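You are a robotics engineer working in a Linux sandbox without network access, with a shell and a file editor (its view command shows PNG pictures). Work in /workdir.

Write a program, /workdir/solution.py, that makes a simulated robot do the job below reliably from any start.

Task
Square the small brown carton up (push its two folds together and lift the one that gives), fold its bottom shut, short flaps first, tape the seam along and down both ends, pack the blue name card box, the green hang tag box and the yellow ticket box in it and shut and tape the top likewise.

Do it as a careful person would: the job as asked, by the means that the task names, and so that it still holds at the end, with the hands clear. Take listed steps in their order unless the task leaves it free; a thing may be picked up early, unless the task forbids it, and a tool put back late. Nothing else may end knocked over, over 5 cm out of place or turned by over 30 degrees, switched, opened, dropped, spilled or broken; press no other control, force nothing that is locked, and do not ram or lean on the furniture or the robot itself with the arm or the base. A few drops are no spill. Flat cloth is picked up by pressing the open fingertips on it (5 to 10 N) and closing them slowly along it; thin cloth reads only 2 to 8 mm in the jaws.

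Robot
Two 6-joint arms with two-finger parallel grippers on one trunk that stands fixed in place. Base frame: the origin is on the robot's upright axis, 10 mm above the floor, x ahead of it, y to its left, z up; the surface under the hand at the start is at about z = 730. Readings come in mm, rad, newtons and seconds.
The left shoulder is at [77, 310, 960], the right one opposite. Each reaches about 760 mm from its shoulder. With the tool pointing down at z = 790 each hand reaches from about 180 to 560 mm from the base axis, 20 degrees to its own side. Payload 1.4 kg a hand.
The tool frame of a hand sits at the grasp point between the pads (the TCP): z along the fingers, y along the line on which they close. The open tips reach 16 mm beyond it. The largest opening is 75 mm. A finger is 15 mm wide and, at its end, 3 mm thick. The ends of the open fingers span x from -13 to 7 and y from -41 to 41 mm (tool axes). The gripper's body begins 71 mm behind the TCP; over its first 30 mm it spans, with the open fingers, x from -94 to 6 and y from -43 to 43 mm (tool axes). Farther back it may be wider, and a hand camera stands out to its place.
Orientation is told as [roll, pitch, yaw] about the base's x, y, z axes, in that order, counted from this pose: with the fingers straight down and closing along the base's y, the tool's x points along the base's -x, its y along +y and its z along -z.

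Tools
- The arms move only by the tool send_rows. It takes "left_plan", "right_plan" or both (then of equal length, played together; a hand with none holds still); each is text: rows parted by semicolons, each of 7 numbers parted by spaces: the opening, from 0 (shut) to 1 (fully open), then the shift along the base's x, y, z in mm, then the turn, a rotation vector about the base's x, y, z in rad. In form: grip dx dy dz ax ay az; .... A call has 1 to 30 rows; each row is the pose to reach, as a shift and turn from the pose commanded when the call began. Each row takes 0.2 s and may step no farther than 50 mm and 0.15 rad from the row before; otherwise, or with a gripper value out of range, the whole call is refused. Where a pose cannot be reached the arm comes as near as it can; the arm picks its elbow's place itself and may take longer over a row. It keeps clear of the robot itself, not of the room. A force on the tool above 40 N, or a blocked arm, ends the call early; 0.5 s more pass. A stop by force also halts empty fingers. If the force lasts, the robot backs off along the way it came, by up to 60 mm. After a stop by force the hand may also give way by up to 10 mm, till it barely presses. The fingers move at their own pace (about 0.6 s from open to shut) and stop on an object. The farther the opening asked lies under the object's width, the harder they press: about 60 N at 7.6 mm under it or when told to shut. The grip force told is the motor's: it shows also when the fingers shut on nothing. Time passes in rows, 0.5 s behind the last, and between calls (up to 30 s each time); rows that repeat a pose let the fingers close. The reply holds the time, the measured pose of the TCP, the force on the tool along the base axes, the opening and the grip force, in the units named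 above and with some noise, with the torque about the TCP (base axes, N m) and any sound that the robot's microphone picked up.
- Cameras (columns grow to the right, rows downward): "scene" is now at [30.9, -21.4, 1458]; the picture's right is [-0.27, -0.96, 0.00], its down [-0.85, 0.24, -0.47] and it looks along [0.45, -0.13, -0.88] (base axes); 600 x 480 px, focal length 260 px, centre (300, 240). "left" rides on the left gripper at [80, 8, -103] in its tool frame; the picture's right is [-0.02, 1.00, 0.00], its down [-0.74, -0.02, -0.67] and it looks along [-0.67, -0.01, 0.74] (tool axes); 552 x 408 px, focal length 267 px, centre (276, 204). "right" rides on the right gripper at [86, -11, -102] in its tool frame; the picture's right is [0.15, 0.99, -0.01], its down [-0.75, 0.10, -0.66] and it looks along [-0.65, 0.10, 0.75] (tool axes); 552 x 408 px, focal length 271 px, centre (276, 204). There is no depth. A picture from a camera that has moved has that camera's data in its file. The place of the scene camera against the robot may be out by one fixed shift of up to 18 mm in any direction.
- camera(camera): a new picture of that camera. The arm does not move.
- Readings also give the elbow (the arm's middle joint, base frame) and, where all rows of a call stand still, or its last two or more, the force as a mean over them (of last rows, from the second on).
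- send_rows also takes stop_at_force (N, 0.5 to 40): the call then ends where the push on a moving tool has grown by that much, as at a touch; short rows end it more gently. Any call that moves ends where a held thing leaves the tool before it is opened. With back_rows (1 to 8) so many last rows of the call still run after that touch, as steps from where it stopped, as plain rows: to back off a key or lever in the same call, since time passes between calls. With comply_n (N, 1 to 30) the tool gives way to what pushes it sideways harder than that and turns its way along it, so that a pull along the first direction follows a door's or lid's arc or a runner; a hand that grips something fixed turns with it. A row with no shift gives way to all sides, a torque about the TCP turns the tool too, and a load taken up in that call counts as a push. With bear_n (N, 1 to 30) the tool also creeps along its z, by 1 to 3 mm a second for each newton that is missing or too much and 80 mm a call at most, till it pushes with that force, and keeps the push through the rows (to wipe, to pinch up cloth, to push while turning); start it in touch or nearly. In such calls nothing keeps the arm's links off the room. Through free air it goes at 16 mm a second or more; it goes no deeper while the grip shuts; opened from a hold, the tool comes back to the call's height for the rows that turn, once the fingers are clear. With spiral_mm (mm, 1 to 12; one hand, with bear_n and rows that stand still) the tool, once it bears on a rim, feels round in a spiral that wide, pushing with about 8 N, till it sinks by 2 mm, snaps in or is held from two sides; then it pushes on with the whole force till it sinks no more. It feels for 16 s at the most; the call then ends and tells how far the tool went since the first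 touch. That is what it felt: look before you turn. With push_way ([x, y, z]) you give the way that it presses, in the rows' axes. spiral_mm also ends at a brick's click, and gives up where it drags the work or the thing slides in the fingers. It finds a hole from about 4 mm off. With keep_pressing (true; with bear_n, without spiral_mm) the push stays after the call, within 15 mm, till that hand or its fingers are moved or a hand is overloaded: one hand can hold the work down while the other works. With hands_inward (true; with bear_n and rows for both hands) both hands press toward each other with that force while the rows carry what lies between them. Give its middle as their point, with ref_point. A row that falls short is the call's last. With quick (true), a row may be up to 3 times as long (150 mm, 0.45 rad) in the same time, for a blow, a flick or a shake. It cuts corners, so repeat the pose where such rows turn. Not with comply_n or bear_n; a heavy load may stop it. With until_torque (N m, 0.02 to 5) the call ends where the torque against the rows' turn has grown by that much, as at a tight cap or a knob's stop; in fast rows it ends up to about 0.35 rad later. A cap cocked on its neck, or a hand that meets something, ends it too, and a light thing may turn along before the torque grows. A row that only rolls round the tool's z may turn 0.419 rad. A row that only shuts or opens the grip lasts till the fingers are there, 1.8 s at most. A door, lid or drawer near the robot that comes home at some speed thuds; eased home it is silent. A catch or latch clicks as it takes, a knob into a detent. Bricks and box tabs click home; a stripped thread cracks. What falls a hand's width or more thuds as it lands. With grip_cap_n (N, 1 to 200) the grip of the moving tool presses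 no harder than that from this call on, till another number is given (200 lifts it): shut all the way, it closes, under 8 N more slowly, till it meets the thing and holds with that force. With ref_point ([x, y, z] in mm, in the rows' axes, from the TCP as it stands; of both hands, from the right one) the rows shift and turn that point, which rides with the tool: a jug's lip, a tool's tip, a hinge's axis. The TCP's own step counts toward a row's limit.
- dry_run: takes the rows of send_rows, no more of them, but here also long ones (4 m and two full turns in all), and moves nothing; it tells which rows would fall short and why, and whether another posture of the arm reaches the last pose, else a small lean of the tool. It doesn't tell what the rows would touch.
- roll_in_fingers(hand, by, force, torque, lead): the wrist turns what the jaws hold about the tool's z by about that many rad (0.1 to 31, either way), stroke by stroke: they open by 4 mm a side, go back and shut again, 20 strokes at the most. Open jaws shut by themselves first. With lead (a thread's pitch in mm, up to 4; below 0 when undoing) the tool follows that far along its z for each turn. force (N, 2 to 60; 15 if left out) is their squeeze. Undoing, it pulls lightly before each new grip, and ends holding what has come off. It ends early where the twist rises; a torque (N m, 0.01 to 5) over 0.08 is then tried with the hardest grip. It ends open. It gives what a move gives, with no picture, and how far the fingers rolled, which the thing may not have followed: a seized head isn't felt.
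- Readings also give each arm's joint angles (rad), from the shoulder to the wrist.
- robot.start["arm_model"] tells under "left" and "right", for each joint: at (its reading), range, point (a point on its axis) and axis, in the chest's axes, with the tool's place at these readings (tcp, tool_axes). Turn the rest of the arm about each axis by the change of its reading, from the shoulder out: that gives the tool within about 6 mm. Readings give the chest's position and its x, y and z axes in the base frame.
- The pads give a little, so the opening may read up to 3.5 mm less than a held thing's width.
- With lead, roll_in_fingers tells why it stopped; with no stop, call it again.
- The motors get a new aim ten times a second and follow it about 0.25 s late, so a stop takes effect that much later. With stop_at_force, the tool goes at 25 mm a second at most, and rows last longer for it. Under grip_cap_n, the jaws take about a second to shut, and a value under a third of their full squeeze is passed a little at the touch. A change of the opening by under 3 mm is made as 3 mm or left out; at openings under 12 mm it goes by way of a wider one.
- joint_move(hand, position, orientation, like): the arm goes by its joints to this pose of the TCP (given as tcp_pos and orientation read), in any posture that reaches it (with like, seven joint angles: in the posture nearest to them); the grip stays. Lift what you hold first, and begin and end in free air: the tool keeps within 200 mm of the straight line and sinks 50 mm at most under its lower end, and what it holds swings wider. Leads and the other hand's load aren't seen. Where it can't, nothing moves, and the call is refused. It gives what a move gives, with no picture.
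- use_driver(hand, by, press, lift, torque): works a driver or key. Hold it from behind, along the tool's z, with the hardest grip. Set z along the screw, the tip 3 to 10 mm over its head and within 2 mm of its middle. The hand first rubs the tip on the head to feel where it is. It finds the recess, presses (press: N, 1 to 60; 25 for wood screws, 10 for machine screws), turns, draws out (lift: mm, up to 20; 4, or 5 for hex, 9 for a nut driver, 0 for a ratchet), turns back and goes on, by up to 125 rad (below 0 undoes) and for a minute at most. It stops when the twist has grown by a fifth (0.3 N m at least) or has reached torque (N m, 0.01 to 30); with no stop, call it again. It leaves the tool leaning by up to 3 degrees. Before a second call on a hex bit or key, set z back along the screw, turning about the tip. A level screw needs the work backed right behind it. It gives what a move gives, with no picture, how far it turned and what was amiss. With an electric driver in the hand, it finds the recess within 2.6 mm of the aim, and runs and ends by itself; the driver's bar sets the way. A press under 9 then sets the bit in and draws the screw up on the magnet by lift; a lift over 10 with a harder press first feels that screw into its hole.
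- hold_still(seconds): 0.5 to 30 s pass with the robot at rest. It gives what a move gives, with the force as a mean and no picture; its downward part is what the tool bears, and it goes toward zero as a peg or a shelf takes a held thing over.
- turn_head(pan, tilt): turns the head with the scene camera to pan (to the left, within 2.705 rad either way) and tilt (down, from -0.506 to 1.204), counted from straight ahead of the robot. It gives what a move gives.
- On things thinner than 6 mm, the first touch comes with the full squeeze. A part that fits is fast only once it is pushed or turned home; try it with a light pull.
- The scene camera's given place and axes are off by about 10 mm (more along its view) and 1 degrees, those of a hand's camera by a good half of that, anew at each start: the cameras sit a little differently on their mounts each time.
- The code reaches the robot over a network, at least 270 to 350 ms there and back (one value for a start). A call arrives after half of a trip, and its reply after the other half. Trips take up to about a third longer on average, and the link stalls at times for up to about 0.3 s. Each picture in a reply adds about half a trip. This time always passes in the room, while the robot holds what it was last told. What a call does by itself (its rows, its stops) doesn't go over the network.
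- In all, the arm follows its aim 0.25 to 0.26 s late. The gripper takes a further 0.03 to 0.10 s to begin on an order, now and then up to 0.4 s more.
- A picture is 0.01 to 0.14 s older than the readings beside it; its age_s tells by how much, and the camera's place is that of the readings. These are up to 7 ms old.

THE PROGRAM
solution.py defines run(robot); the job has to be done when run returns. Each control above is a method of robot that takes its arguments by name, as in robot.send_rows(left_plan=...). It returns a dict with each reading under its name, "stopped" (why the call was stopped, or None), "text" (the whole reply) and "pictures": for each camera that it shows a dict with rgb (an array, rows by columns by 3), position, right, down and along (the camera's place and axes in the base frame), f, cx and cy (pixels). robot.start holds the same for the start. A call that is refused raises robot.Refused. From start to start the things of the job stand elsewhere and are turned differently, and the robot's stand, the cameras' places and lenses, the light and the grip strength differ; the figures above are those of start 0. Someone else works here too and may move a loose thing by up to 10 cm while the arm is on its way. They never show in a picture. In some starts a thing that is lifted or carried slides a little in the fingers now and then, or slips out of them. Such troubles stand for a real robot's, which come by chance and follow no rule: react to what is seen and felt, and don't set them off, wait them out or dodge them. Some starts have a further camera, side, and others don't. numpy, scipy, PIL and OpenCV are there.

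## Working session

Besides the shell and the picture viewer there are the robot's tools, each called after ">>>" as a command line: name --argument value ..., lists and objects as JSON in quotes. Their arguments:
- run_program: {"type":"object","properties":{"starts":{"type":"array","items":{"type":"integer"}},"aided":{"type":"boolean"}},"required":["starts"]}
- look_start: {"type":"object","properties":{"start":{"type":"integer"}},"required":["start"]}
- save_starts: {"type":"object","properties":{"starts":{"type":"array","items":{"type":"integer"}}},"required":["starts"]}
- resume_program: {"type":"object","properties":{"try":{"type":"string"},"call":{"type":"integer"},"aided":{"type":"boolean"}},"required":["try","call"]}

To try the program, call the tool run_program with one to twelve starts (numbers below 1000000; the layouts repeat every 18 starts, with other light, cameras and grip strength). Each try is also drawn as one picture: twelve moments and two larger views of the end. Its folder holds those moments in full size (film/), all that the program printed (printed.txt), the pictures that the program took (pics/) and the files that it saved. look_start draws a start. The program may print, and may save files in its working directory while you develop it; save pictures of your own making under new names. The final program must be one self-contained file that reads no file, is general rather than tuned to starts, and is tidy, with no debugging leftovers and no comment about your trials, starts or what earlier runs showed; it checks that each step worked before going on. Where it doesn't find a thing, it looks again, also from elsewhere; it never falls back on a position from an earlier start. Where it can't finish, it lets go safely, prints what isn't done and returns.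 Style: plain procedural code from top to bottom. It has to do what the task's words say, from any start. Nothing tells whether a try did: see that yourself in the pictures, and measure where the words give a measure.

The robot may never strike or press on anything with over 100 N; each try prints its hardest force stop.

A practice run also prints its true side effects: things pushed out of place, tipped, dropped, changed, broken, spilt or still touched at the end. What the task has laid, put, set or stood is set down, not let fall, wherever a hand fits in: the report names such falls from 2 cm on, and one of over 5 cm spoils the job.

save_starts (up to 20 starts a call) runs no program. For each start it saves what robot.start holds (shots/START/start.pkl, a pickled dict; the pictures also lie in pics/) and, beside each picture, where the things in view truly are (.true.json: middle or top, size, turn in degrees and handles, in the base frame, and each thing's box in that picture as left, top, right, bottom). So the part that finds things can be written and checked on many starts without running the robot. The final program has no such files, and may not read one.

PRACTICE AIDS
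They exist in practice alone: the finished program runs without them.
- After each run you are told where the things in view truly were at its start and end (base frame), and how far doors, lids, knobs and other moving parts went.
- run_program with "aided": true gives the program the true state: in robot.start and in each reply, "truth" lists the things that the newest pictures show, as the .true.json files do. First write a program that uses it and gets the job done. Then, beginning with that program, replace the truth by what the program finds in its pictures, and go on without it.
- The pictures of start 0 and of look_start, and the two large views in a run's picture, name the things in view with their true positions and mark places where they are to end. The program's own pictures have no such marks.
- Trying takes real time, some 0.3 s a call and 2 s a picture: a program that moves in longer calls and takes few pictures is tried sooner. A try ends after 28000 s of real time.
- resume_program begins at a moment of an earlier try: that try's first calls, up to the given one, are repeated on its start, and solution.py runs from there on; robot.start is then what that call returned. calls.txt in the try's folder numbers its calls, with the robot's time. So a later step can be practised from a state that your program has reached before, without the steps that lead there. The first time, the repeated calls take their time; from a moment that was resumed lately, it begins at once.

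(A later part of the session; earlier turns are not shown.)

View /workdir/dev/m1.png

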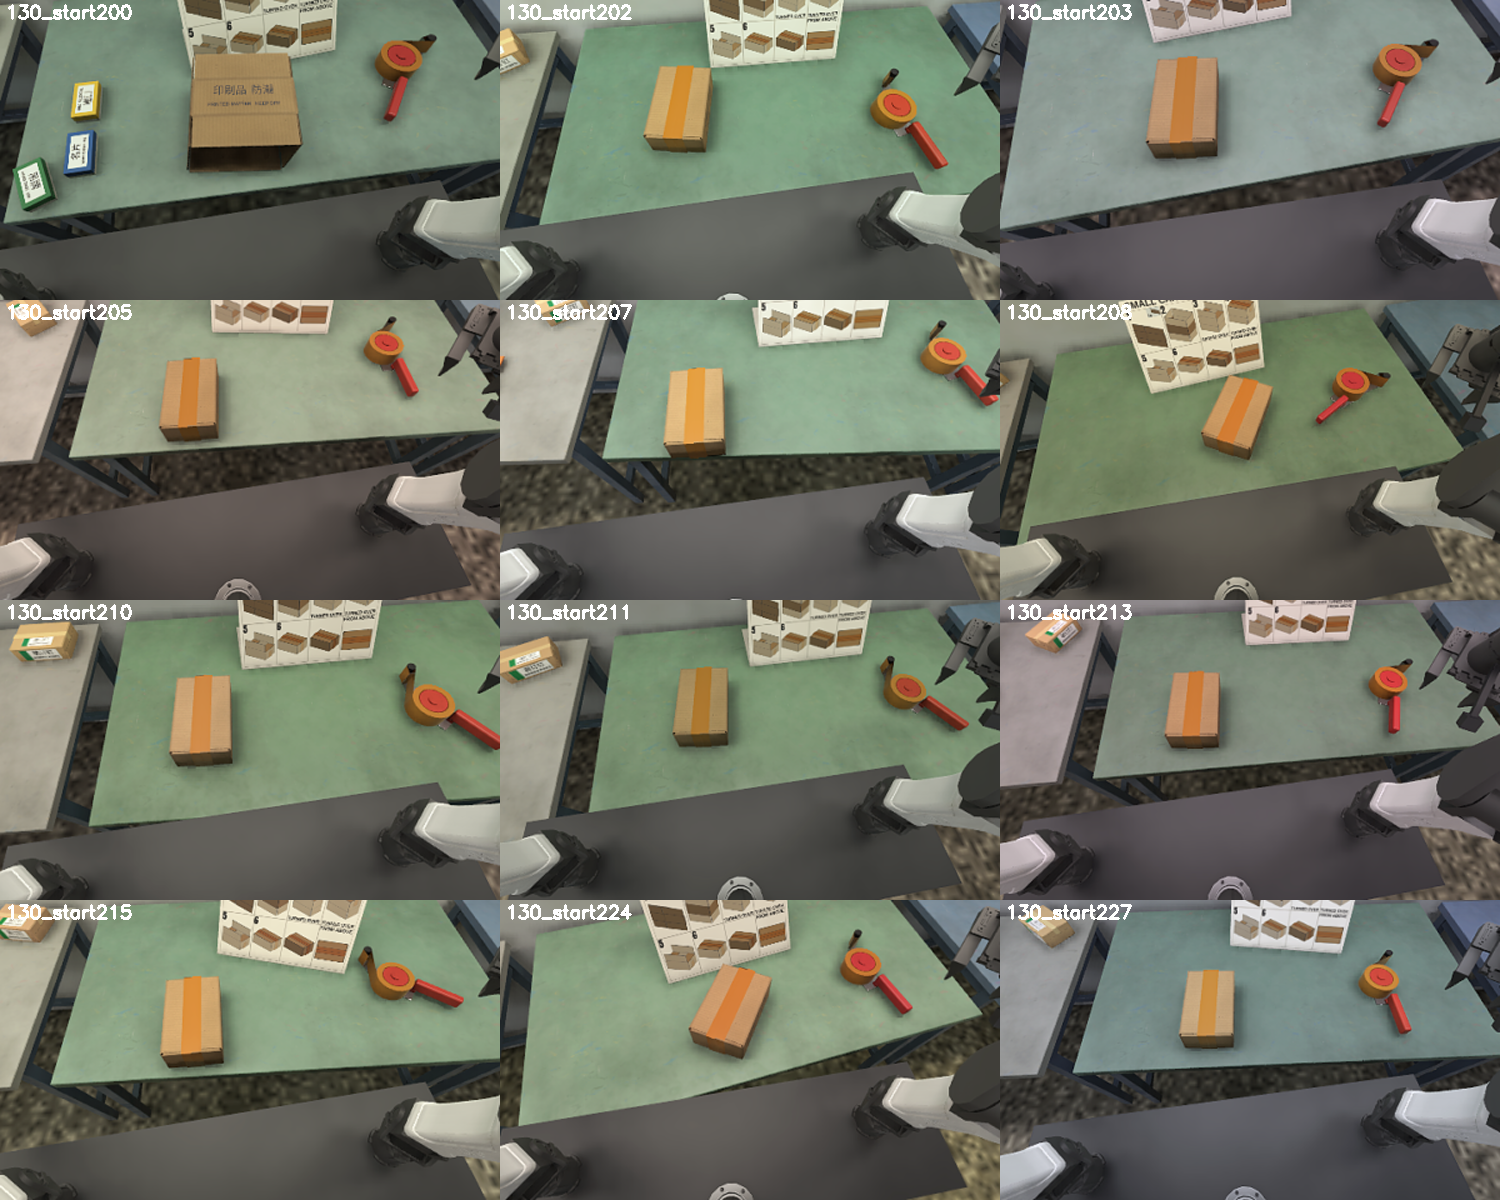

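>>> run_program --starts '[214,216,217,218,219,220,221,222,226,230,236,242]'

```text
start 214: the program ran to its end; ended at 1621 s after 655 calls; force stops 0; side effects: none; picture: runs/136_start214/film.png
truly, at the start (base frame, mm): small brown carton middle [424.0, -162.0, 750.0], turned -85.0 degrees; blue name card box middle [404.0, 37.0, 764.0], turned -4.0 degrees; small brown carton inside top [385.0, -165.0, 821.0], turned -85.0 degrees; green hang tag box middle [636.0, 88.0, 764.0], turned 57.0 degrees; yellow ticket box middle [509.0, 126.0, 764.0], turned 92.0 degrees; small brown carton front bottom flap middle [343.0, -169.0, 750.0], turned to 0.0 degrees (shut 90.0, open 0.0); small brown carton back bottom flap middle [356.0, -308.0, 758.0], turned to 0.0 degrees (shut 90.0, open 0.0); small brown carton left bottom flap middle [344.0, -128.0, 756.0], turned to 0.0 degrees (shut 90.0, open 0.0); small brown carton back wall middle [437.0, -301.0, 758.0], turned to 178.0 degrees (shut 90.0, open 0.0); small brown carton left wall middle [421.0, -122.0, 756.0], turned to 2.0 degrees (shut 90.0, open 0.0); small brown carton front top flap middle [505.0, -155.0, 750.0], turned to 0.0 degrees (shut 90.0, open 0.0); small brown carton back top flap middle [518.0, -294.0, 758.0], turned to 0.0 degrees (shut 90.0, open 0.0); small brown carton left top flap middle [498.0, -115.0, 756.0], turned to 0.0 degrees (shut 90.0, open 0.0); red tape gun middle [639.0, -497.0, 777.0], turned 30.0 degrees
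truly, at the end (base frame, mm): small brown carton middle [442.0, 113.0, 795.0], turned -3.0 degrees; blue name card box middle [440.0, 82.0, 771.0], turned -2.0 degrees; small brown carton inside top [438.0, 41.0, 756.0], turned -3.0 degrees; green hang tag box middle [438.0, 8.0, 771.0], turned -5.0 degrees; yellow ticket box middle [436.0, 30.0, 803.0], turned -93.0 degrees
truly, parts that move: small brown carton front bottom flap turns from 90 (shut) to 0 (open) degrees: 0 at the start, -4.8 to 90.3 on the way, 90 at the end; small brown carton back bottom flap turns from 90 (shut) to 0 (open) degrees: 0 at the start, -4.9 to 90.4 on the way, 90 at the end; small brown carton left bottom flap turns from 90 (shut) to 0 (open) degrees: 0 at the start, 0 to 150.9 on the way, 89.7 at the end; small brown carton back wall turns from 90 (shut) to 0 (open) degrees: 178 at the start, 45 to 178 on the way, 90.1 at the end; small brown carton left wall turns from 90 (shut) to 0 (open) degrees: 2 at the start, 2 to 135 on the way, 89.9 at the end; small brown carton front top flap turns from 90 (shut) to 0 (open) degrees: 0 at the start, -2 to 90.4 on the way, 90.3 at the end; small brown carton back top flap turns from 90 (shut) to 0 (open) degrees: 0 at the start, -1.9 to 90.3 on the way, 90.3 at the end; small brown carton left top flap turns from 90 (shut) to 0 (open) degrees: 0 at the start, -2.2 to 156.7 on the way, 90 at the end
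The carton is packed, and taped at the bottom and the top.

start 216: the program ran to its end; ended at 1625 s after 654 calls; force stops 0; side effects: none; picture: runs/136_start216/film.png
truly, at the start (base frame, mm): small brown carton middle [400.0, -184.0, 732.0], turned -114.0 degrees; blue name card box middle [371.0, 41.0, 749.0], turned -133.0 degrees; small brown carton inside top [364.0, -168.0, 804.0], turned -114.0 degrees; green hang tag box middle [456.0, 264.0, 749.0], turned -3.0 degrees; yellow ticket box middle [503.0, 59.0, 749.0], turned 29.0 degrees; small brown carton left bottom flap middle [345.0, -116.0, 738.0], turned to 0.0 degrees (shut 90.0, open 0.0); small brown carton front bottom flap middle [326.0, -151.0, 732.0], turned to 0.0 degrees (shut 90.0, open 0.0); small brown carton left wall middle [416.0, -147.0, 738.0], turned to 2.0 degrees (shut 90.0, open 0.0); small brown carton back bottom flap middle [270.0, -280.0, 741.0], turned to 0.0 degrees (shut 90.0, open 0.0); small brown carton back wall middle [345.0, -312.0, 741.0], turned to 178.0 degrees (shut 90.0, open 0.0); small brown carton left top flap middle [487.0, -178.0, 738.0], turned to 0.0 degrees (shut 90.0, open 0.0); small brown carton front top flap middle [475.0, -216.0, 732.0], turned to 0.0 degrees (shut 90.0, open 0.0); small brown carton back top flap middle [419.0, -345.0, 741.0], turned to 0.0 degrees (shut 90.0, open 0.0); leaflet middle [718.0, -192.0, 863.0], turned -102.0 degrees
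truly, at the end (base frame, mm): small brown carton middle [454.0, 135.0, 777.0], turned -11.0 degrees; blue name card box middle [444.0, 105.0, 756.0], turned -10.0 degrees; green hang tag box middle [431.0, 33.0, 756.0], turned -11.0 degrees; yellow ticket box middle [439.0, 54.0, 792.0], turned 79.0 degrees; red tape gun middle [554.0, -563.0, 759.0], turned -6.0 degrees
truly, parts that move: small brown carton left bottom flap turns from 90 (shut) to 0 (open) degrees: 0 at the start, 0 to 159.1 on the way, 89.8 at the end; small brown carton front bottom flap turns from 90 (shut) to 0 (open) degrees: 0 at the start, -4.4 to 90.4 on the way, 90 at the end; small brown carton left wall turns from 90 (shut) to 0 (open) degrees: 2 at the start, 2 to 135 on the way, 88 at the end; small brown carton back bottom flap turns from 90 (shut) to 0 (open) degrees: 0 at the start, -4 to 90.4 on the way, 90 at the end; small brown carton back wall turns from 90 (shut) to 0 (open) degrees: 178 at the start, 45 to 178 on the way, 92 at the end; small brown carton left top flap turns from 90 (shut) to 0 (open) degrees: 0 at the start, -2.2 to 155 on the way, 90 at the end; small brown carton front top flap turns from 90 (shut) to 0 (open) degrees: 0 at the start, -2 to 90.4 on the way, 90.4 at the end; small brown carton back top flap turns from 90 (shut) to 0 (open) degrees: 0 at the start, -2 to 90.3 on the way, 90.3 at the end
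The carton is packed, and taped at the bottom and the top.

start 217: the program ran to its end; ended at 1756 s after 683 calls; force stops 0; side effects: none; picture: runs/136_start217/film.png
truly, at the start (base frame, mm): small brown carton middle [417.0, -110.0, 733.0], turned -74.0 degrees; blue name card box middle [674.0, 186.0, 747.0], turned -142.0 degrees; small brown carton inside top [379.0, -122.0, 805.0], turned -74.0 degrees; green hang tag box middle [417.0, 88.0, 747.0], turned -115.0 degrees; yellow ticket box middle [682.0, 11.0, 747.0], turned 146.0 degrees; small brown carton front bottom flap middle [339.0, -134.0, 733.0], turned to 0.0 degrees (shut 90.0, open 0.0); small brown carton left bottom flap middle [331.0, -94.0, 740.0], turned to 0.0 degrees (shut 90.0, open 0.0); small brown carton back bottom flap middle [378.0, -268.0, 742.0], turned to 0.0 degrees (shut 90.0, open 0.0); small brown carton left wall middle [405.0, -72.0, 740.0], turned to 2.0 degrees (shut 90.0, open 0.0); small brown carton back wall middle [456.0, -245.0, 742.0], turned to 178.0 degrees (shut 90.0, open 0.0); small brown carton left top flap middle [480.0, -50.0, 740.0], turned to 0.0 degrees (shut 90.0, open 0.0); small brown carton front top flap middle [495.0, -87.0, 733.0], turned to 0.0 degrees (shut 90.0, open 0.0); small brown carton back top flap middle [534.0, -222.0, 742.0], turned to 0.0 degrees (shut 90.0, open 0.0)
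truly, at the end (base frame, mm): small brown carton middle [462.0, 138.0, 779.0], turned -13.0 degrees; blue name card box middle [457.0, 106.0, 755.0], turned 168.0 degrees; small brown carton inside top [446.0, 68.0, 739.0], turned -13.0 degrees; green hang tag box middle [440.0, 34.0, 755.0], turned -13.0 degrees; yellow ticket box middle [443.0, 56.0, 786.0], turned -104.0 degrees
truly, parts that move: small brown carton front bottom flap turns from 90 (shut) to 0 (open) degrees: 0 at the start, -3.9 to 90.3 on the way, 90 at the end; small brown carton left bottom flap turns from 90 (shut) to 0 (open) degrees: 0 at the start, 0 to 158.2 on the way, 89.7 at the end; small brown carton back bottom flap turns from 90 (shut) to 0 (open) degrees: 0 at the start, -3.2 to 90.4 on the way, 90.3 at the end; small brown carton left wall turns from 90 (shut) to 0 (open) degrees: 2 at the start, 2 to 135 on the way, 88.7 at the end; small brown carton back wall turns from 90 (shut) to 0 (open) degrees: 178 at the start, 45 to 178 on the way, 91.3 at the end; small brown carton left top flap turns from 90 (shut) to 0 (open) degrees: 0 at the start, -2 to 155.4 on the way, 90 at the end; small brown carton front top flap turns from 90 (shut) to 0 (open) degrees: 0 at the start, -1.9 to 90.4 on the way, 90.4 at the end; small brown carton back top flap turns from 90 (shut) to 0 (open) degrees: 0 at the start, -0.7 to 90.3 on the way, 90.3 at the end
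The carton is packed, and taped at the bottom and the top.

start 218: the program ran to its end; ended at 1611 s after 627 calls; force stops 0; side effects: none; picture: runs/136_start218/film.png
truly, at the start (base frame, mm): small brown carton middle [357.0, -120.0, 735.0], turned -75.0 degrees; blue name card box middle [359.0, 54.0, 750.0], turned -6.0 degrees; small brown carton inside top [319.0, -131.0, 807.0], turned -75.0 degrees; green hang tag box middle [301.0, 190.0, 750.0], turned 82.0 degrees; yellow ticket box middle [467.0, 122.0, 750.0], turned 165.0 degrees; small brown carton left bottom flap middle [272.0, -102.0, 742.0], turned to 0.0 degrees (shut 90.0, open 0.0); small brown carton left wall middle [347.0, -82.0, 742.0], turned to 2.0 degrees (shut 90.0, open 0.0); small brown carton front bottom flap middle [279.0, -142.0, 735.0], turned to 0.0 degrees (shut 90.0, open 0.0); small brown carton left top flap middle [421.0, -61.0, 742.0], turned to 0.0 degrees (shut 90.0, open 0.0); small brown carton front top flap middle [436.0, -99.0, 735.0], turned to 0.0 degrees (shut 90.0, open 0.0); small brown carton back bottom flap middle [316.0, -277.0, 744.0], turned to 0.0 degrees (shut 90.0, open 0.0); small brown carton back wall middle [394.0, -255.0, 744.0], turned to 178.0 degrees (shut 90.0, open 0.0); small brown carton back top flap middle [473.0, -234.0, 744.0], turned to 0.0 degrees (shut 90.0, open 0.0); leaflet middle [680.0, -180.0, 866.0], turned -84.0 degrees
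truly, at the end (base frame, mm): small brown carton middle [427.0, 174.0, 781.0], turned -6.0 degrees; blue name card box middle [425.0, 141.0, 757.0], turned -6.0 degrees; small brown carton inside top [419.0, 102.0, 741.0], turned -6.0 degrees; green hang tag box middle [418.0, 68.0, 757.0], turned 175.0 degrees; yellow ticket box middle [420.0, 93.0, 791.0], turned -96.0 degrees; red tape gun middle [484.0, -522.0, 763.0], turned -41.0 degrees; small brown carton front top flap middle [423.0, 138.0, 827.0], turned to 90.2 degrees (shut 90.0, open 0.0); small brown carton left top flap middle [346.0, 111.0, 823.0], turned to 90.3 degrees (shut 90.0, open 0.0)
truly, parts that move: small brown carton left bottom flap turns from 90 (shut) to 0 (open) degrees: 0 at the start, 0 to 158.8 on the way, 89.7 at the end; small brown carton left wall turns from 90 (shut) to 0 (open) degrees: 2 at the start, 2 to 135 on the way, 87.9 at the end; small brown carton front bottom flap turns from 90 (shut) to 0 (open) degrees: 0 at the start, -4.1 to 90.3 on the way, 90.2 at the end; small brown carton left top flap turns from 90 (shut) to 0 (open) degrees: 0 at the start, -1.9 to 154.6 on the way, 90.3 at the end; small brown carton front top flap turns from 90 (shut) to 0 (open) degrees: 0 at the start, -2.4 to 90.3 on the way, 90.2 at the end; small brown carton back bottom flap turns from 90 (shut) to 0 (open) degrees: 0 at the start, -4 to 90.4 on the way, 90.2 at the end; small brown carton back wall turns from 90 (shut) to 0 (open) degrees: 178 at the start, 45 to 178 on the way, 92.1 at the end; small brown carton back top flap turns from 90 (shut) to 0 (open) degrees: 0 at the start, -2 to 90.4 on the way, 90.4 at the end
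The carton is packed, and taped at the bottom and the top.

start 219: the program ran to its end; ended at 1771 s after 704 calls; force stops 0; side effects: none; picture: runs/136_start219/film.png
truly, at the start (base frame, mm): small brown carton middle [438.0, -61.0, 740.0], turned 18.0 degrees; blue name card box middle [524.0, 152.0, 756.0], turned 93.0 degrees; small brown carton inside top [450.0, -98.0, 812.0], turned 18.0 degrees; green hang tag box middle [353.0, 124.0, 756.0], turned 104.0 degrees; yellow ticket box middle [678.0, 163.0, 756.0], turned -123.0 degrees; small brown carton left wall middle [400.0, -73.0, 747.0], turned to 2.0 degrees (shut 90.0, open 0.0); small brown carton left bottom flap middle [423.0, -147.0, 747.0], turned to 0.0 degrees (shut 90.0, open 0.0); small brown carton left top flap middle [376.0, 1.0, 747.0], turned to 0.0 degrees (shut 90.0, open 0.0); small brown carton front bottom flap middle [463.0, -138.0, 740.0], turned to 0.0 degrees (shut 90.0, open 0.0); small brown carton front top flap middle [413.0, 17.0, 740.0], turned to 0.0 degrees (shut 90.0, open 0.0); small brown carton back wall middle [571.0, -18.0, 749.0], turned to 178.0 degrees (shut 90.0, open 0.0); small brown carton back bottom flap middle [596.0, -95.0, 749.0], turned to 0.0 degrees (shut 90.0, open 0.0); small brown carton back top flap middle [546.0, 60.0, 749.0], turned to 0.0 degrees (shut 90.0, open 0.0)
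truly, at the end (base frame, mm): small brown carton middle [452.0, 125.0, 786.0], turned -6.0 degrees; blue name card box middle [446.0, 94.0, 763.0], turned 176.0 degrees; green hang tag box middle [439.0, 21.0, 763.0], turned 176.0 degrees; yellow ticket box middle [444.0, 40.0, 798.0], turned -95.0 degrees; red tape gun middle [576.0, -463.0, 767.0], turned -23.0 degrees
truly, parts that move: small brown carton left wall turns from 90 (shut) to 0 (open) degrees: 2 at the start, 2 to 135 on the way, 88.4 at the end; small brown carton left bottom flap turns from 90 (shut) to 0 (open) degrees: 0 at the start, 0 to 156.7 on the way, 89.8 at the end; small brown carton left top flap turns from 90 (shut) to 0 (open) degrees: 0 at the start, -1.5 to 154.9 on the way, 90.1 at the end; small brown carton front bottom flap turns from 90 (shut) to 0 (open) degrees: 0 at the start, -1.2 to 90.4 on the way, 90 at the end; small brown carton front top flap turns from 90 (shut) to 0 (open) degrees: 0 at the start, -2.2 to 90.4 on the way, 90.3 at the end; small brown carton back wall turns from 90 (shut) to 0 (open) degrees: 178 at the start, 45 to 178 on the way, 91.6 at the end; small brown carton back bottom flap turns from 90 (shut) to 0 (open) degrees: 0 at the start, -1.1 to 90.4 on the way, 90 at the end; small brown carton back top flap turns from 90 (shut) to 0 (open) degrees: 0 at the start, -1.8 to 90.4 on the way, 90.3 at the end
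The carton is packed, and taped at the bottom and the top.

start 220: the program ran to its end; ended at 1694 s after 672 calls; force stops 0; side effects: none; picture: runs/136_start220/film.png
truly, at the start (base frame, mm): small brown carton middle [332.0, -135.0, 739.0], turned -93.0 degrees; blue name card box middle [216.0, 116.0, 753.0], turned -56.0 degrees; small brown carton inside top [293.0, -133.0, 810.0], turned -93.0 degrees; green hang tag box middle [467.0, 127.0, 753.0], turned -155.0 degrees; yellow ticket box middle [349.0, 198.0, 753.0], turned 151.0 degrees; small brown carton left wall middle [334.0, -95.0, 745.0], turned to 2.0 degrees (shut 90.0, open 0.0); small brown carton left bottom flap middle [257.0, -91.0, 745.0], turned to 0.0 degrees (shut 90.0, open 0.0); small brown carton front bottom flap middle [251.0, -131.0, 739.0], turned to 0.0 degrees (shut 90.0, open 0.0); small brown carton left top flap middle [412.0, -100.0, 745.0], turned to 0.0 degrees (shut 90.0, open 0.0); small brown carton front top flap middle [413.0, -140.0, 739.0], turned to 0.0 degrees (shut 90.0, open 0.0); small brown carton back wall middle [324.0, -275.0, 747.0], turned to 178.0 degrees (shut 90.0, open 0.0); small brown carton back bottom flap middle [243.0, -270.0, 747.0], turned to 0.0 degrees (shut 90.0, open 0.0); small brown carton back top flap middle [405.0, -280.0, 747.0], turned to 0.0 degrees (shut 90.0, open 0.0); leaflet middle [698.0, -227.0, 870.0], turned -92.0 degrees
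truly, at the end (base frame, mm): small brown carton middle [457.0, 154.0, 784.0], turned -10.0 degrees; blue name card box middle [450.0, 123.0, 760.0], turned -10.0 degrees; green hang tag box middle [438.0, 47.0, 760.0], turned 171.0 degrees; yellow ticket box middle [442.0, 78.0, 792.0], turned -100.0 degrees; red tape gun middle [333.0, -544.0, 766.0], turned 7.0 degrees; small brown carton left top flap middle [371.0, 97.0, 826.0], turned to 90.1 degrees (shut 90.0, open 0.0)
truly, parts that move: small brown carton left wall turns from 90 (shut) to 0 (open) degrees: 2 at the start, 2 to 135 on the way, 88.5 at the end; small brown carton left bottom flap turns from 90 (shut) to 0 (open) degrees: 0 at the start, 0 to 159.1 on the way, 89.7 at the end; small brown carton front bottom flap turns from 90 (shut) to 0 (open) degrees: 0 at the start, -3.9 to 90.3 on the way, 90 at the end; small brown carton left top flap turns from 90 (shut) to 0 (open) degrees: 0 at the start, -1.9 to 157.9 on the way, 90.1 at the end; small brown carton front top flap turns from 90 (shut) to 0 (open) degrees: 0 at the start, -2 to 90.4 on the way, 90.4 at the end; small brown carton back wall turns from 90 (shut) to 0 (open) degrees: 178 at the start, 45 to 178 on the way, 91.5 at the end; small brown carton back bottom flap turns from 90 (shut) to 0 (open) degrees: 0 at the start, -3.6 to 90.4 on the way, 90 at the end; small brown carton back top flap turns from 90 (shut) to 0 (open) degrees: 0 at the start, -1.8 to 90.4 on the way, 90.3 at the end
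The carton is packed, and taped at the bottom and the top.

start 221: the program ran to its end; ended at 1643 s after 674 calls; force stops 0; side effects: none; picture: runs/136_start221/film.png
truly, at the start (base frame, mm): small brown carton middle [422.0, -135.0, 738.0], turned -49.0 degrees; blue name card box middle [534.0, 209.0, 753.0], turned 8.0 degrees; small brown carton inside top [392.0, -161.0, 810.0], turned -49.0 degrees; green hang tag box middle [350.0, 74.0, 753.0], turned -4.0 degrees; yellow ticket box middle [378.0, 202.0, 753.0], turned 178.0 degrees; small brown carton left bottom flap middle [337.0, -155.0, 744.0], turned to 0.0 degrees (shut 90.0, open 0.0); small brown carton left wall middle [396.0, -105.0, 744.0], turned to 2.0 degrees (shut 90.0, open 0.0); small brown carton front bottom flap middle [360.0, -188.0, 738.0], turned to 0.0 degrees (shut 90.0, open 0.0); small brown carton left top flap middle [454.0, -54.0, 744.0], turned to 0.0 degrees (shut 90.0, open 0.0); small brown carton front top flap middle [483.0, -82.0, 738.0], turned to 0.0 degrees (shut 90.0, open 0.0); small brown carton back bottom flap middle [451.0, -294.0, 747.0], turned to 0.0 degrees (shut 90.0, open 0.0); small brown carton back wall middle [513.0, -241.0, 747.0], turned to 178.0 degrees (shut 90.0, open 0.0); small brown carton back top flap middle [575.0, -188.0, 747.0], turned to 0.0 degrees (shut 90.0, open 0.0)
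truly, at the end (base frame, mm): small brown carton middle [439.0, 114.0, 784.0], turned -6.0 degrees; blue name card box middle [438.0, 82.0, 760.0], turned -6.0 degrees; small brown carton inside top [432.0, 42.0, 744.0], turned -6.0 degrees; green hang tag box middle [428.0, 9.0, 760.0], turned -5.0 degrees; yellow ticket box middle [433.0, 31.0, 793.0], turned -96.0 degrees; red tape gun middle [468.0, -505.0, 765.0], turned -38.0 degrees
truly, parts that move: small brown carton left bottom flap turns from 90 (shut) to 0 (open) degrees: 0 at the start, 0 to 160 on the way, 89.7 at the end; small brown carton left wall turns from 90 (shut) to 0 (open) degrees: 2 at the start, 2 to 135 on the way, 88.1 at the end; small brown carton front bottom flap turns from 90 (shut) to 0 (open) degrees: 0 at the start, -3.8 to 90.3 on the way, 90 at the end; small brown carton left top flap turns from 90 (shut) to 0 (open) degrees: 0 at the start, -1.8 to 155.9 on the way, 90 at the end; small brown carton front top flap turns from 90 (shut) to 0 (open) degrees: 0 at the start, -0.9 to 90.4 on the way, 90.3 at the end; small brown carton back bottom flap turns from 90 (shut) to 0 (open) degrees: 0 at the start, -3.4 to 90.4 on the way, 90 at the end; small brown carton back wall turns from 90 (shut) to 0 (open) degrees: 178 at the start, 45 to 178 on the way, 91.9 at the end; small brown carton back top flap turns from 90 (shut) to 0 (open) degrees: 0 at the start, -2.1 to 90.3 on the way, 90.3 at the end
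The carton is packed, and taped at the bottom and the top.

start 222: the program ran to its end; ended at 1682 s after 692 calls; force stops 0; side effects: none; picture: runs/136_start222/film.png
truly, at the start (base frame, mm): small brown carton middle [353.0, -149.0, 744.0], turned -83.0 degrees; blue name card box middle [452.0, 46.0, 760.0], turned -81.0 degrees; small brown carton inside top [314.0, -153.0, 816.0], turned -83.0 degrees; green hang tag box middle [290.0, 114.0, 760.0], turned 148.0 degrees; yellow ticket box middle [610.0, 116.0, 760.0], turned 1.0 degrees; small brown carton left bottom flap middle [271.0, -118.0, 750.0], turned to 0.0 degrees (shut 90.0, open 0.0); small brown carton left wall middle [348.0, -109.0, 750.0], turned to 2.0 degrees (shut 90.0, open 0.0); small brown carton front bottom flap middle [272.0, -159.0, 744.0], turned to 0.0 degrees (shut 90.0, open 0.0); small brown carton left top flap middle [425.0, -99.0, 750.0], turned to 0.0 degrees (shut 90.0, open 0.0); small brown carton front top flap middle [434.0, -138.0, 744.0], turned to 0.0 degrees (shut 90.0, open 0.0); small brown carton back bottom flap middle [290.0, -298.0, 753.0], turned to 0.0 degrees (shut 90.0, open 0.0); small brown carton back wall middle [371.0, -287.0, 753.0], turned to 178.0 degrees (shut 90.0, open 0.0); small brown carton back top flap middle [451.0, -277.0, 753.0], turned to 0.0 degrees (shut 90.0, open 0.0); leaflet middle [712.0, -190.0, 875.0], turned -84.0 degrees
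truly, at the end (base frame, mm): small brown carton middle [442.0, 170.0, 790.0], turned -5.0 degrees; blue name card box middle [436.0, 140.0, 767.0], turned -6.0 degrees; green hang tag box middle [432.0, 65.0, 767.0], turned 175.0 degrees; yellow ticket box middle [438.0, 88.0, 801.0], turned 84.0 degrees; red tape gun middle [344.0, -601.0, 771.0], turned 71.0 degrees; small brown carton left top flap middle [361.0, 106.0, 831.0], turned to 90.0 degrees (shut 90.0, open 0.0); small brown carton front top flap middle [439.0, 134.0, 835.0], turned to 90.4 degrees (shut 90.0, open 0.0)
truly, parts that move: small brown carton left bottom flap turns from 90 (shut) to 0 (open) degrees: 0 at the start, 0 to 158.2 on the way, 89.7 at the end; small brown carton left wall turns from 90 (shut) to 0 (open) degrees: 2 at the start, 2 to 135 on the way, 88.3 at the end; small brown carton front bottom flap turns from 90 (shut) to 0 (open) degrees: 0 at the start, -3.5 to 90.3 on the way, 90 at the end; small brown carton left top flap turns from 90 (shut) to 0 (open) degrees: 0 at the start, -2 to 154.4 on the way, 90 at the end; small brown carton front top flap turns from 90 (shut) to 0 (open) degrees: 0 at the start, -2.3 to 90.4 on the way, 90.4 at the end; small brown carton back bottom flap turns from 90 (shut) to 0 (open) degrees: 0 at the start, -3.2 to 90.4 on the way, 90 at the end; small brown carton back wall turns from 90 (shut) to 0 (open) degrees: 178 at the start, 45 to 178 on the way, 91.7 at the end; small brown carton back top flap turns from 90 (shut) to 0 (open) degrees: 0 at the start, -2.1 to 90.3 on the way, 90.3 at the end
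The carton is packed, and taped at the bottom and the top.

start 226: the program ran to its end; ended at 1965 s after 778 calls; force stops 0; side effects: none; picture: runs/136_start226/film.png
truly, at the start (base frame, mm): blue name card box middle [427.0, 174.0, 753.0], turned -113.0 degrees; small brown carton inside top [425.0, -19.0, 808.0], turned 164.0 degrees; green hang tag box middle [230.0, 212.0, 753.0], turned 32.0 degrees; yellow ticket box middle [344.0, 302.0, 753.0], turned -26.0 degrees; small brown carton back top flap middle [258.0, -98.0, 745.0], turned to 0.0 degrees (shut 90.0, open 0.0); small brown carton back wall middle [280.0, -19.0, 745.0], turned to 178.0 degrees (shut 90.0, open 0.0); small brown carton front top flap middle [393.0, -135.0, 737.0], turned to 0.0 degrees (shut 90.0, open 0.0); small brown carton left top flap middle [433.0, -142.0, 743.0], turned to 0.0 degrees (shut 90.0, open 0.0); small brown carton left wall middle [453.0, -68.0, 743.0], turned to 2.0 degrees (shut 90.0, open 0.0); small brown carton back bottom flap middle [302.0, 59.0, 745.0], turned to 0.0 degrees (shut 90.0, open 0.0); small brown carton front bottom flap middle [437.0, 21.0, 737.0], turned to 0.0 degrees (shut 90.0, open 0.0); small brown carton left bottom flap middle [474.0, 7.0, 743.0], turned to 0.0 degrees (shut 90.0, open 0.0); leaflet middle [693.0, 11.0, 868.0], turned -83.0 degrees
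truly, at the end (base frame, mm): small brown carton middle [446.0, -5.0, 782.0], turned -30.0 degrees; blue name card box middle [426.0, -34.0, 760.0], turned -29.0 degrees; small brown carton inside top [411.0, -68.0, 743.0], turned -30.0 degrees; green hang tag box middle [390.0, -96.0, 759.0], turned -30.0 degrees; yellow ticket box middle [406.0, -80.0, 796.0], turned 61.0 degrees; red tape gun middle [457.0, -446.0, 764.0], turned -60.0 degrees
truly, parts that move: small brown carton back top flap turns from 90 (shut) to 0 (open) degrees: 0 at the start, -1.6 to 90.4 on the way, 90.3 at the end; small brown carton back wall turns from 90 (shut) to 0 (open) degrees: 178 at the start, 45 to 178 on the way, 90.9 at the end; small brown carton front top flap turns from 90 (shut) to 0 (open) degrees: 0 at the start, -2.5 to 90.4 on the way, 90.4 at the end; small brown carton left top flap turns from 90 (shut) to 0 (open) degrees: 0 at the start, -1.9 to 156 on the way, 90.2 at the end; small brown carton left wall turns from 90 (shut) to 0 (open) degrees: 2 at the start, 2 to 135 on the way, 89.1 at the end; small brown carton back bottom flap turns from 90 (shut) to 0 (open) degrees: 0 at the start, -2.9 to 90.4 on the way, 90 at the end; small brown carton front bottom flap turns from 90 (shut) to 0 (open) degrees: 0 at the start, -3.1 to 90.4 on the way, 90 at the end; small brown carton left bottom flap turns from 90 (shut) to 0 (open) degrees: 0 at the start, 0 to 158.4 on the way, 89.7 at the end
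The carton is packed, and taped at the bottom and the top.

start 230: the program ran to its end; ended at 2077 s after 809 calls; force stops 0; side effects: none; picture: runs/136_start230/film.png
truly, at the start (base frame, mm): blue name card box middle [530.0, -48.0, 767.0], turned 75.0 degrees; small brown carton inside top [495.0, -238.0, 822.0], turned -115.0 degrees; green hang tag box middle [654.0, 31.0, 767.0], turned -136.0 degrees; yellow ticket box middle [401.0, 11.0, 767.0], turned 100.0 degrees; small brown carton back bottom flap middle [399.0, -348.0, 759.0], turned to 0.0 degrees (shut 90.0, open 0.0); small brown carton front bottom flap middle [458.0, -220.0, 750.0], turned to 0.0 degrees (shut 90.0, open 0.0); small brown carton left bottom flap middle [478.0, -186.0, 756.0], turned to 0.0 degrees (shut 90.0, open 0.0); small brown carton back wall middle [473.0, -381.0, 759.0], turned to 178.0 degrees (shut 90.0, open 0.0); small brown carton left wall middle [548.0, -218.0, 756.0], turned to 2.0 degrees (shut 90.0, open 0.0); small brown carton back top flap middle [547.0, -415.0, 759.0], turned to 0.0 degrees (shut 90.0, open 0.0); small brown carton front top flap middle [605.0, -288.0, 750.0], turned to 0.0 degrees (shut 90.0, open 0.0); small brown carton left top flap middle [619.0, -250.0, 756.0], turned to 0.0 degrees (shut 90.0, open 0.0)
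truly, at the end (base frame, mm): small brown carton middle [441.0, 119.0, 796.0], turned -4.0 degrees; blue name card box middle [439.0, 89.0, 774.0], turned 176.0 degrees; small brown carton inside top [436.0, 47.0, 756.0], turned -4.0 degrees; green hang tag box middle [432.0, 17.0, 774.0], turned 177.0 degrees; yellow ticket box middle [437.0, 32.0, 810.0], turned -94.0 degrees
truly, parts that move: small brown carton back bottom flap turns from 90 (shut) to 0 (open) degrees: 0 at the start, -4 to 90.4 on the way, 90.2 at the end; small brown carton front bottom flap turns from 90 (shut) to 0 (open) degrees: 0 at the start, -4.6 to 90.4 on the way, 90 at the end; small brown carton left bottom flap turns from 90 (shut) to 0 (open) degrees: 0 at the start, 0 to 158.3 on the way, 89.7 at the end; small brown carton back wall turns from 90 (shut) to 0 (open) degrees: 178 at the start, 45 to 178 on the way, 91.8 at the end; small brown carton left wall turns from 90 (shut) to 0 (open) degrees: 2 at the start, 2 to 135 on the way, 88.2 at the end; small brown carton back top flap turns from 90 (shut) to 0 (open) degrees: 0 at the start, -2 to 90.3 on the way, 90.3 at the end; small brown carton front top flap turns from 90 (shut) to 0 (open) degrees: 0 at the start, -0.8 to 90.4 on the way, 90.3 at the end; small brown carton left top flap turns from 90 (shut) to 0 (open) degrees: 0 at the start, -1.7 to 156 on the way, 90 at the end
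The carton is packed, and taped at the bottom and the top.

start 236: the program ran to its end; ended at 1755 s after 705 calls; force stops 0; side effects: none; picture: runs/136_start236/film.png
truly, at the start (base frame, mm): small brown carton middle [357.0, -120.0, 735.0], turned -75.0 degrees; blue name card box middle [359.0, 54.0, 750.0], turned -6.0 degrees; small brown carton inside top [319.0, -131.0, 807.0], turned -75.0 degrees; green hang tag box middle [301.0, 190.0, 750.0], turned 82.0 degrees; yellow ticket box middle [467.0, 122.0, 750.0], turned 165.0 degrees; small brown carton left bottom flap middle [272.0, -102.0, 742.0], turned to 0.0 degrees (shut 90.0, open 0.0); small brown carton left wall middle [347.0, -82.0, 742.0], turned to 2.0 degrees (shut 90.0, open 0.0); small brown carton front bottom flap middle [279.0, -142.0, 735.0], turned to 0.0 degrees (shut 90.0, open 0.0); small brown carton left top flap middle [421.0, -61.0, 742.0], turned to 0.0 degrees (shut 90.0, open 0.0); small brown carton front top flap middle [436.0, -99.0, 735.0], turned to 0.0 degrees (shut 90.0, open 0.0); small brown carton back bottom flap middle [316.0, -277.0, 744.0], turned to 0.0 degrees (shut 90.0, open 0.0); small brown carton back wall middle [394.0, -255.0, 744.0], turned to 178.0 degrees (shut 90.0, open 0.0); small brown carton back top flap middle [473.0, -234.0, 744.0], turned to 0.0 degrees (shut 90.0, open 0.0); leaflet middle [680.0, -180.0, 866.0], turned -84.0 degrees
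truly, at the end (base frame, mm): small brown carton middle [444.0, 172.0, 781.0], turned -9.0 degrees; blue name card box middle [436.0, 141.0, 757.0], turned -9.0 degrees; green hang tag box middle [426.0, 67.0, 757.0], turned 171.0 degrees; yellow ticket box middle [434.0, 94.0, 791.0], turned -99.0 degrees; red tape gun middle [484.0, -522.0, 763.0], turned -41.0 degrees; small brown carton left top flap middle [359.0, 114.0, 823.0], turned to 90.3 degrees (shut 90.0, open 0.0); small brown carton front top flap middle [438.0, 137.0, 827.0], turned to 90.2 degrees (shut 90.0, open 0.0); small brown carton left wall middle [324.0, 119.0, 781.0], turned to 88.6 degrees (shut 90.0, open 0.0)
truly, parts that move: small brown carton left bottom flap turns from 90 (shut) to 0 (open) degrees: 0 at the start, 0 to 159.8 on the way, 89.7 at the end; small brown carton left wall turns from 90 (shut) to 0 (open) degrees: 2 at the start, 2 to 135 on the way, 88.6 at the end; small brown carton front bottom flap turns from 90 (shut) to 0 (open) degrees: 0 at the start, -3.6 to 90.4 on the way, 90 at the end; small brown carton left top flap turns from 90 (shut) to 0 (open) degrees: 0 at the start, -1.9 to 156.1 on the way, 90.3 at the end; small brown carton front top flap turns from 90 (shut) to 0 (open) degrees: 0 at the start, -1 to 90.3 on the way, 90.2 at the end; small brown carton back bottom flap turns from 90 (shut) to 0 (open) degrees: 0 at the start, -3.9 to 90.4 on the way, 90 at the end; small brown carton back wall turns from 90 (shut) to 0 (open) degrees: 178 at the start, 45 to 178 on the way, 91.4 at the end; small brown carton back top flap turns from 90 (shut) to 0 (open) degrees: 0 at the start, -1.9 to 90.4 on the way, 90.4 at the end
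The carton is packed, and taped at the bottom and the top.

start 242: the program ran to its end; ended at 1629 s after 650 calls; force stops 0; side effects: none; picture: runs/136_start242/film.png
truly, at the start (base frame, mm): small brown carton middle [371.0, -106.0, 740.0], turned -82.0 degrees; blue name card box middle [249.0, 232.0, 756.0], turned -115.0 degrees; small brown carton inside top [332.0, -112.0, 811.0], turned -82.0 degrees; green hang tag box middle [436.0, 98.0, 756.0], turned 95.0 degrees; yellow ticket box middle [438.0, 277.0, 756.0], turned 11.0 degrees; small brown carton left bottom flap middle [288.0, -77.0, 746.0], turned to 0.0 degrees (shut 90.0, open 0.0); small brown carton front bottom flap middle [290.0, -118.0, 740.0], turned to 0.0 degrees (shut 90.0, open 0.0); small brown carton left wall middle [365.0, -66.0, 746.0], turned to 2.0 degrees (shut 90.0, open 0.0); small brown carton left top flap middle [442.0, -55.0, 746.0], turned to 0.0 degrees (shut 90.0, open 0.0); small brown carton front top flap middle [451.0, -94.0, 740.0], turned to 0.0 degrees (shut 90.0, open 0.0); small brown carton back bottom flap middle [310.0, -256.0, 749.0], turned to 0.0 degrees (shut 90.0, open 0.0); small brown carton back wall middle [391.0, -244.0, 749.0], turned to 178.0 degrees (shut 90.0, open 0.0); small brown carton back top flap middle [471.0, -233.0, 749.0], turned to 0.0 degrees (shut 90.0, open 0.0); leaflet middle [681.0, -78.0, 871.0], turned -79.0 degrees
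truly, at the end (base frame, mm): small brown carton middle [424.0, -5.0, 785.0], turned -27.0 degrees; blue name card box middle [408.0, -33.0, 763.0], turned 153.0 degrees; small brown carton inside top [392.0, -69.0, 746.0], turned -27.0 degrees; green hang tag box middle [379.0, -105.0, 763.0], turned 155.0 degrees; yellow ticket box middle [391.0, -79.0, 798.0], turned 63.0 degrees; red tape gun middle [471.0, -505.0, 767.0], turned 15.0 degrees
truly, parts that move: small brown carton left bottom flap turns from 90 (shut) to 0 (open) degrees: 0 at the start, 0 to 159.5 on the way, 89.7 at the end; small brown carton front bottom flap turns from 90 (shut) to 0 (open) degrees: 0 at the start, -3.6 to 90.3 on the way, 90 at the end; small brown carton left wall turns from 90 (shut) to 0 (open) degrees: 2 at the start, 2 to 135 on the way, 88 at the end; small brown carton left top flap turns from 90 (shut) to 0 (open) degrees: 0 at the start, -2.1 to 155.1 on the way, 90 at the end; small brown carton front top flap turns from 90 (shut) to 0 (open) degrees: 0 at the start, -2.4 to 90.3 on the way, 90.3 at the end; small brown carton back bottom flap turns from 90 (shut) to 0 (open) degrees: 0 at the start, -3.3 to 90.4 on the way, 90 at the end; small brown carton back wall turns from 90 (shut) to 0 (open) degrees: 178 at the start, 45 to 178 on the way, 92 at the end; small brown carton back top flap turns from 90 (shut) to 0 (open) degrees: 0 at the start, -2.1 to 90.3 on the way, 90.3 at the end
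The carton is packed, and taped at the bottom and the top.
```

```bash
cd /workdir && cmp solution.py runs/136_start214/solution.py && echo same; python3 dev/last.py 136; ls runs | grep 136; cat dev/last.py
```

```text
same
107_start136
136_start214
136_start216
136_start217
136_start218
136_start219
136_start220
136_start221
136_start222
136_start226
136_start230
136_start236
136_start242
import sys,glob,cv2,numpy as np,os
ims=[]
for d in sorted(glob.glob('/workdir/runs/%s_*'%sys.argv[1])):
    im=cv2.imread(sorted(glob.glob(d+'/film/*.png'))[-1])[110:350,130:530]
    im=cv2.resize(im,None,fx=1.25,fy=1.25,interpolation=cv2.INTER_CUBIC); cv2.putText(im,os.path.basename(d),(5,18),0,.6,(255,255,255),2); ims.append(im)
while len(ims)%3: ims.append(ims[0]*0)
cv2.imwrite('/workdir/dev/m1.png',np.vstack([np.hstack(ims[i:i+3]) for i in range(0,len(ims),3)]))
```

```bash
cd /workdir && for s in 214 216 217 218 219 220 221 222 226 230 236 242; do echo "== $s"; cat runs/136_start$s/printed.txt | tail -20; tail -1 runs/136_start$s/calls.txt | cut -c1-150; done; ls runs/136_start226; cat dev/cl.py; cat dev/at.py
```

```text
== 214
The carton is packed, and taped at the bottom and the top.
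655 1621.0 s send_rows
== 216
The carton is packed, and taped at the bottom and the top.
654 1624.7 s send_rows
== 217
The carton is packed, and taped at the bottom and the top.
683 1755.4 s send_rows
== 218
The carton is packed, and taped at the bottom and the top.
627 1610.9 s send_rows
== 219
The carton is packed, and taped at the bottom and the top.
704 1770.7 s send_rows
== 220
The carton is packed, and taped at the bottom and the top.
672 1693.3 s send_rows
== 221
The carton is packed, and taped at the bottom and the top.
674 1643.0 s send_rows
== 222
The carton is packed, and taped at the bottom and the top.
692 1681.6 s send_rows
== 226
The carton is packed, and taped at the bottom and the top.
778 1964.6 s send_rows
== 230
The carton is packed, and taped at the bottom and the top.
809 2076.8 s send_rows
== 236
The carton is packed, and taped at the bottom and the top.
705 1755.0 s send_rows
== 242
The carton is packed, and taped at the bottom and the top.
650 1628.9 s send_rows
calls.txt
film
film.png
pics
printed.txt
solution.py
"""usage: cl.py run from to -> compact list of calls"""
import glob,os,sys
sys.path.insert(0,'/workdir/dev'); from at import pic_at
d=glob.glob('/workdir/runs/*'+sys.argv[1])[-1]; a,b=map(int,sys.argv[2:4])
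calls=[l.split() for l in open(d+'/calls.txt')]
print(''.join(' %s:%s%s'%(c[0],c[1].split('.')[0],os.path.basename(pic_at(d,int(c[0]))).split('_')[1][0]) if c[-1]=='camera' else {'s':'.','j':'J','t':'T'}.get(c[-1][0],'?') for c in calls if a<=int(c[0])<=b))
"""usage: at.py run:call[:x0,y0,x1,y1] ... -> montage of the pictures taken at or just before these calls"""
import sys,glob,os,cv2,numpy as np
def pic_at(d,call):
    calls=[l.split() for l in open(d+'/calls.txt')]
    pics=sorted((f for f in glob.glob(d+'/pics/*.png') if not os.path.basename(f).startswith('000')),key=lambda f:int(os.path.basename(f).split('_')[0]))
    later=sum(1 for c in calls if c[-1]=='camera' and int(c[0])>call)
    return pics[len(pics)-1-later]
if __name__=='__main__':
    ims=[]; box=None
    for a in sys.argv[1:]:
        r,c,*b=a.split(':'); box=tuple(map(int,b[0].split(','))) if b else box
        f=pic_at(glob.glob('/workdir/runs/*'+r)[-1],int(c)); print(f); im=cv2.imread(f)
        if box: im=im[box[1]:box[3],box[0]:box[2]]
        k=480/im.shape[1]; ims.append(cv2.resize(im,None,fx=k,fy=k,interpolation=cv2.INTER_CUBIC))
    n=min(3,len(ims)) if len(ims)!=4 else 2; h=max(i.shape[0] for i in ims); M=np.zeros((h*-(-len(ims)//n),480*n,3),np.uint8)
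    for k,i in enumerate(ims): M[k//n*h:k//n*h+i.shape[0],k%n*480:k%n*480+i.shape[1]]=i
    cv2.imwrite('/workdir/dev/m1.png',M)
```

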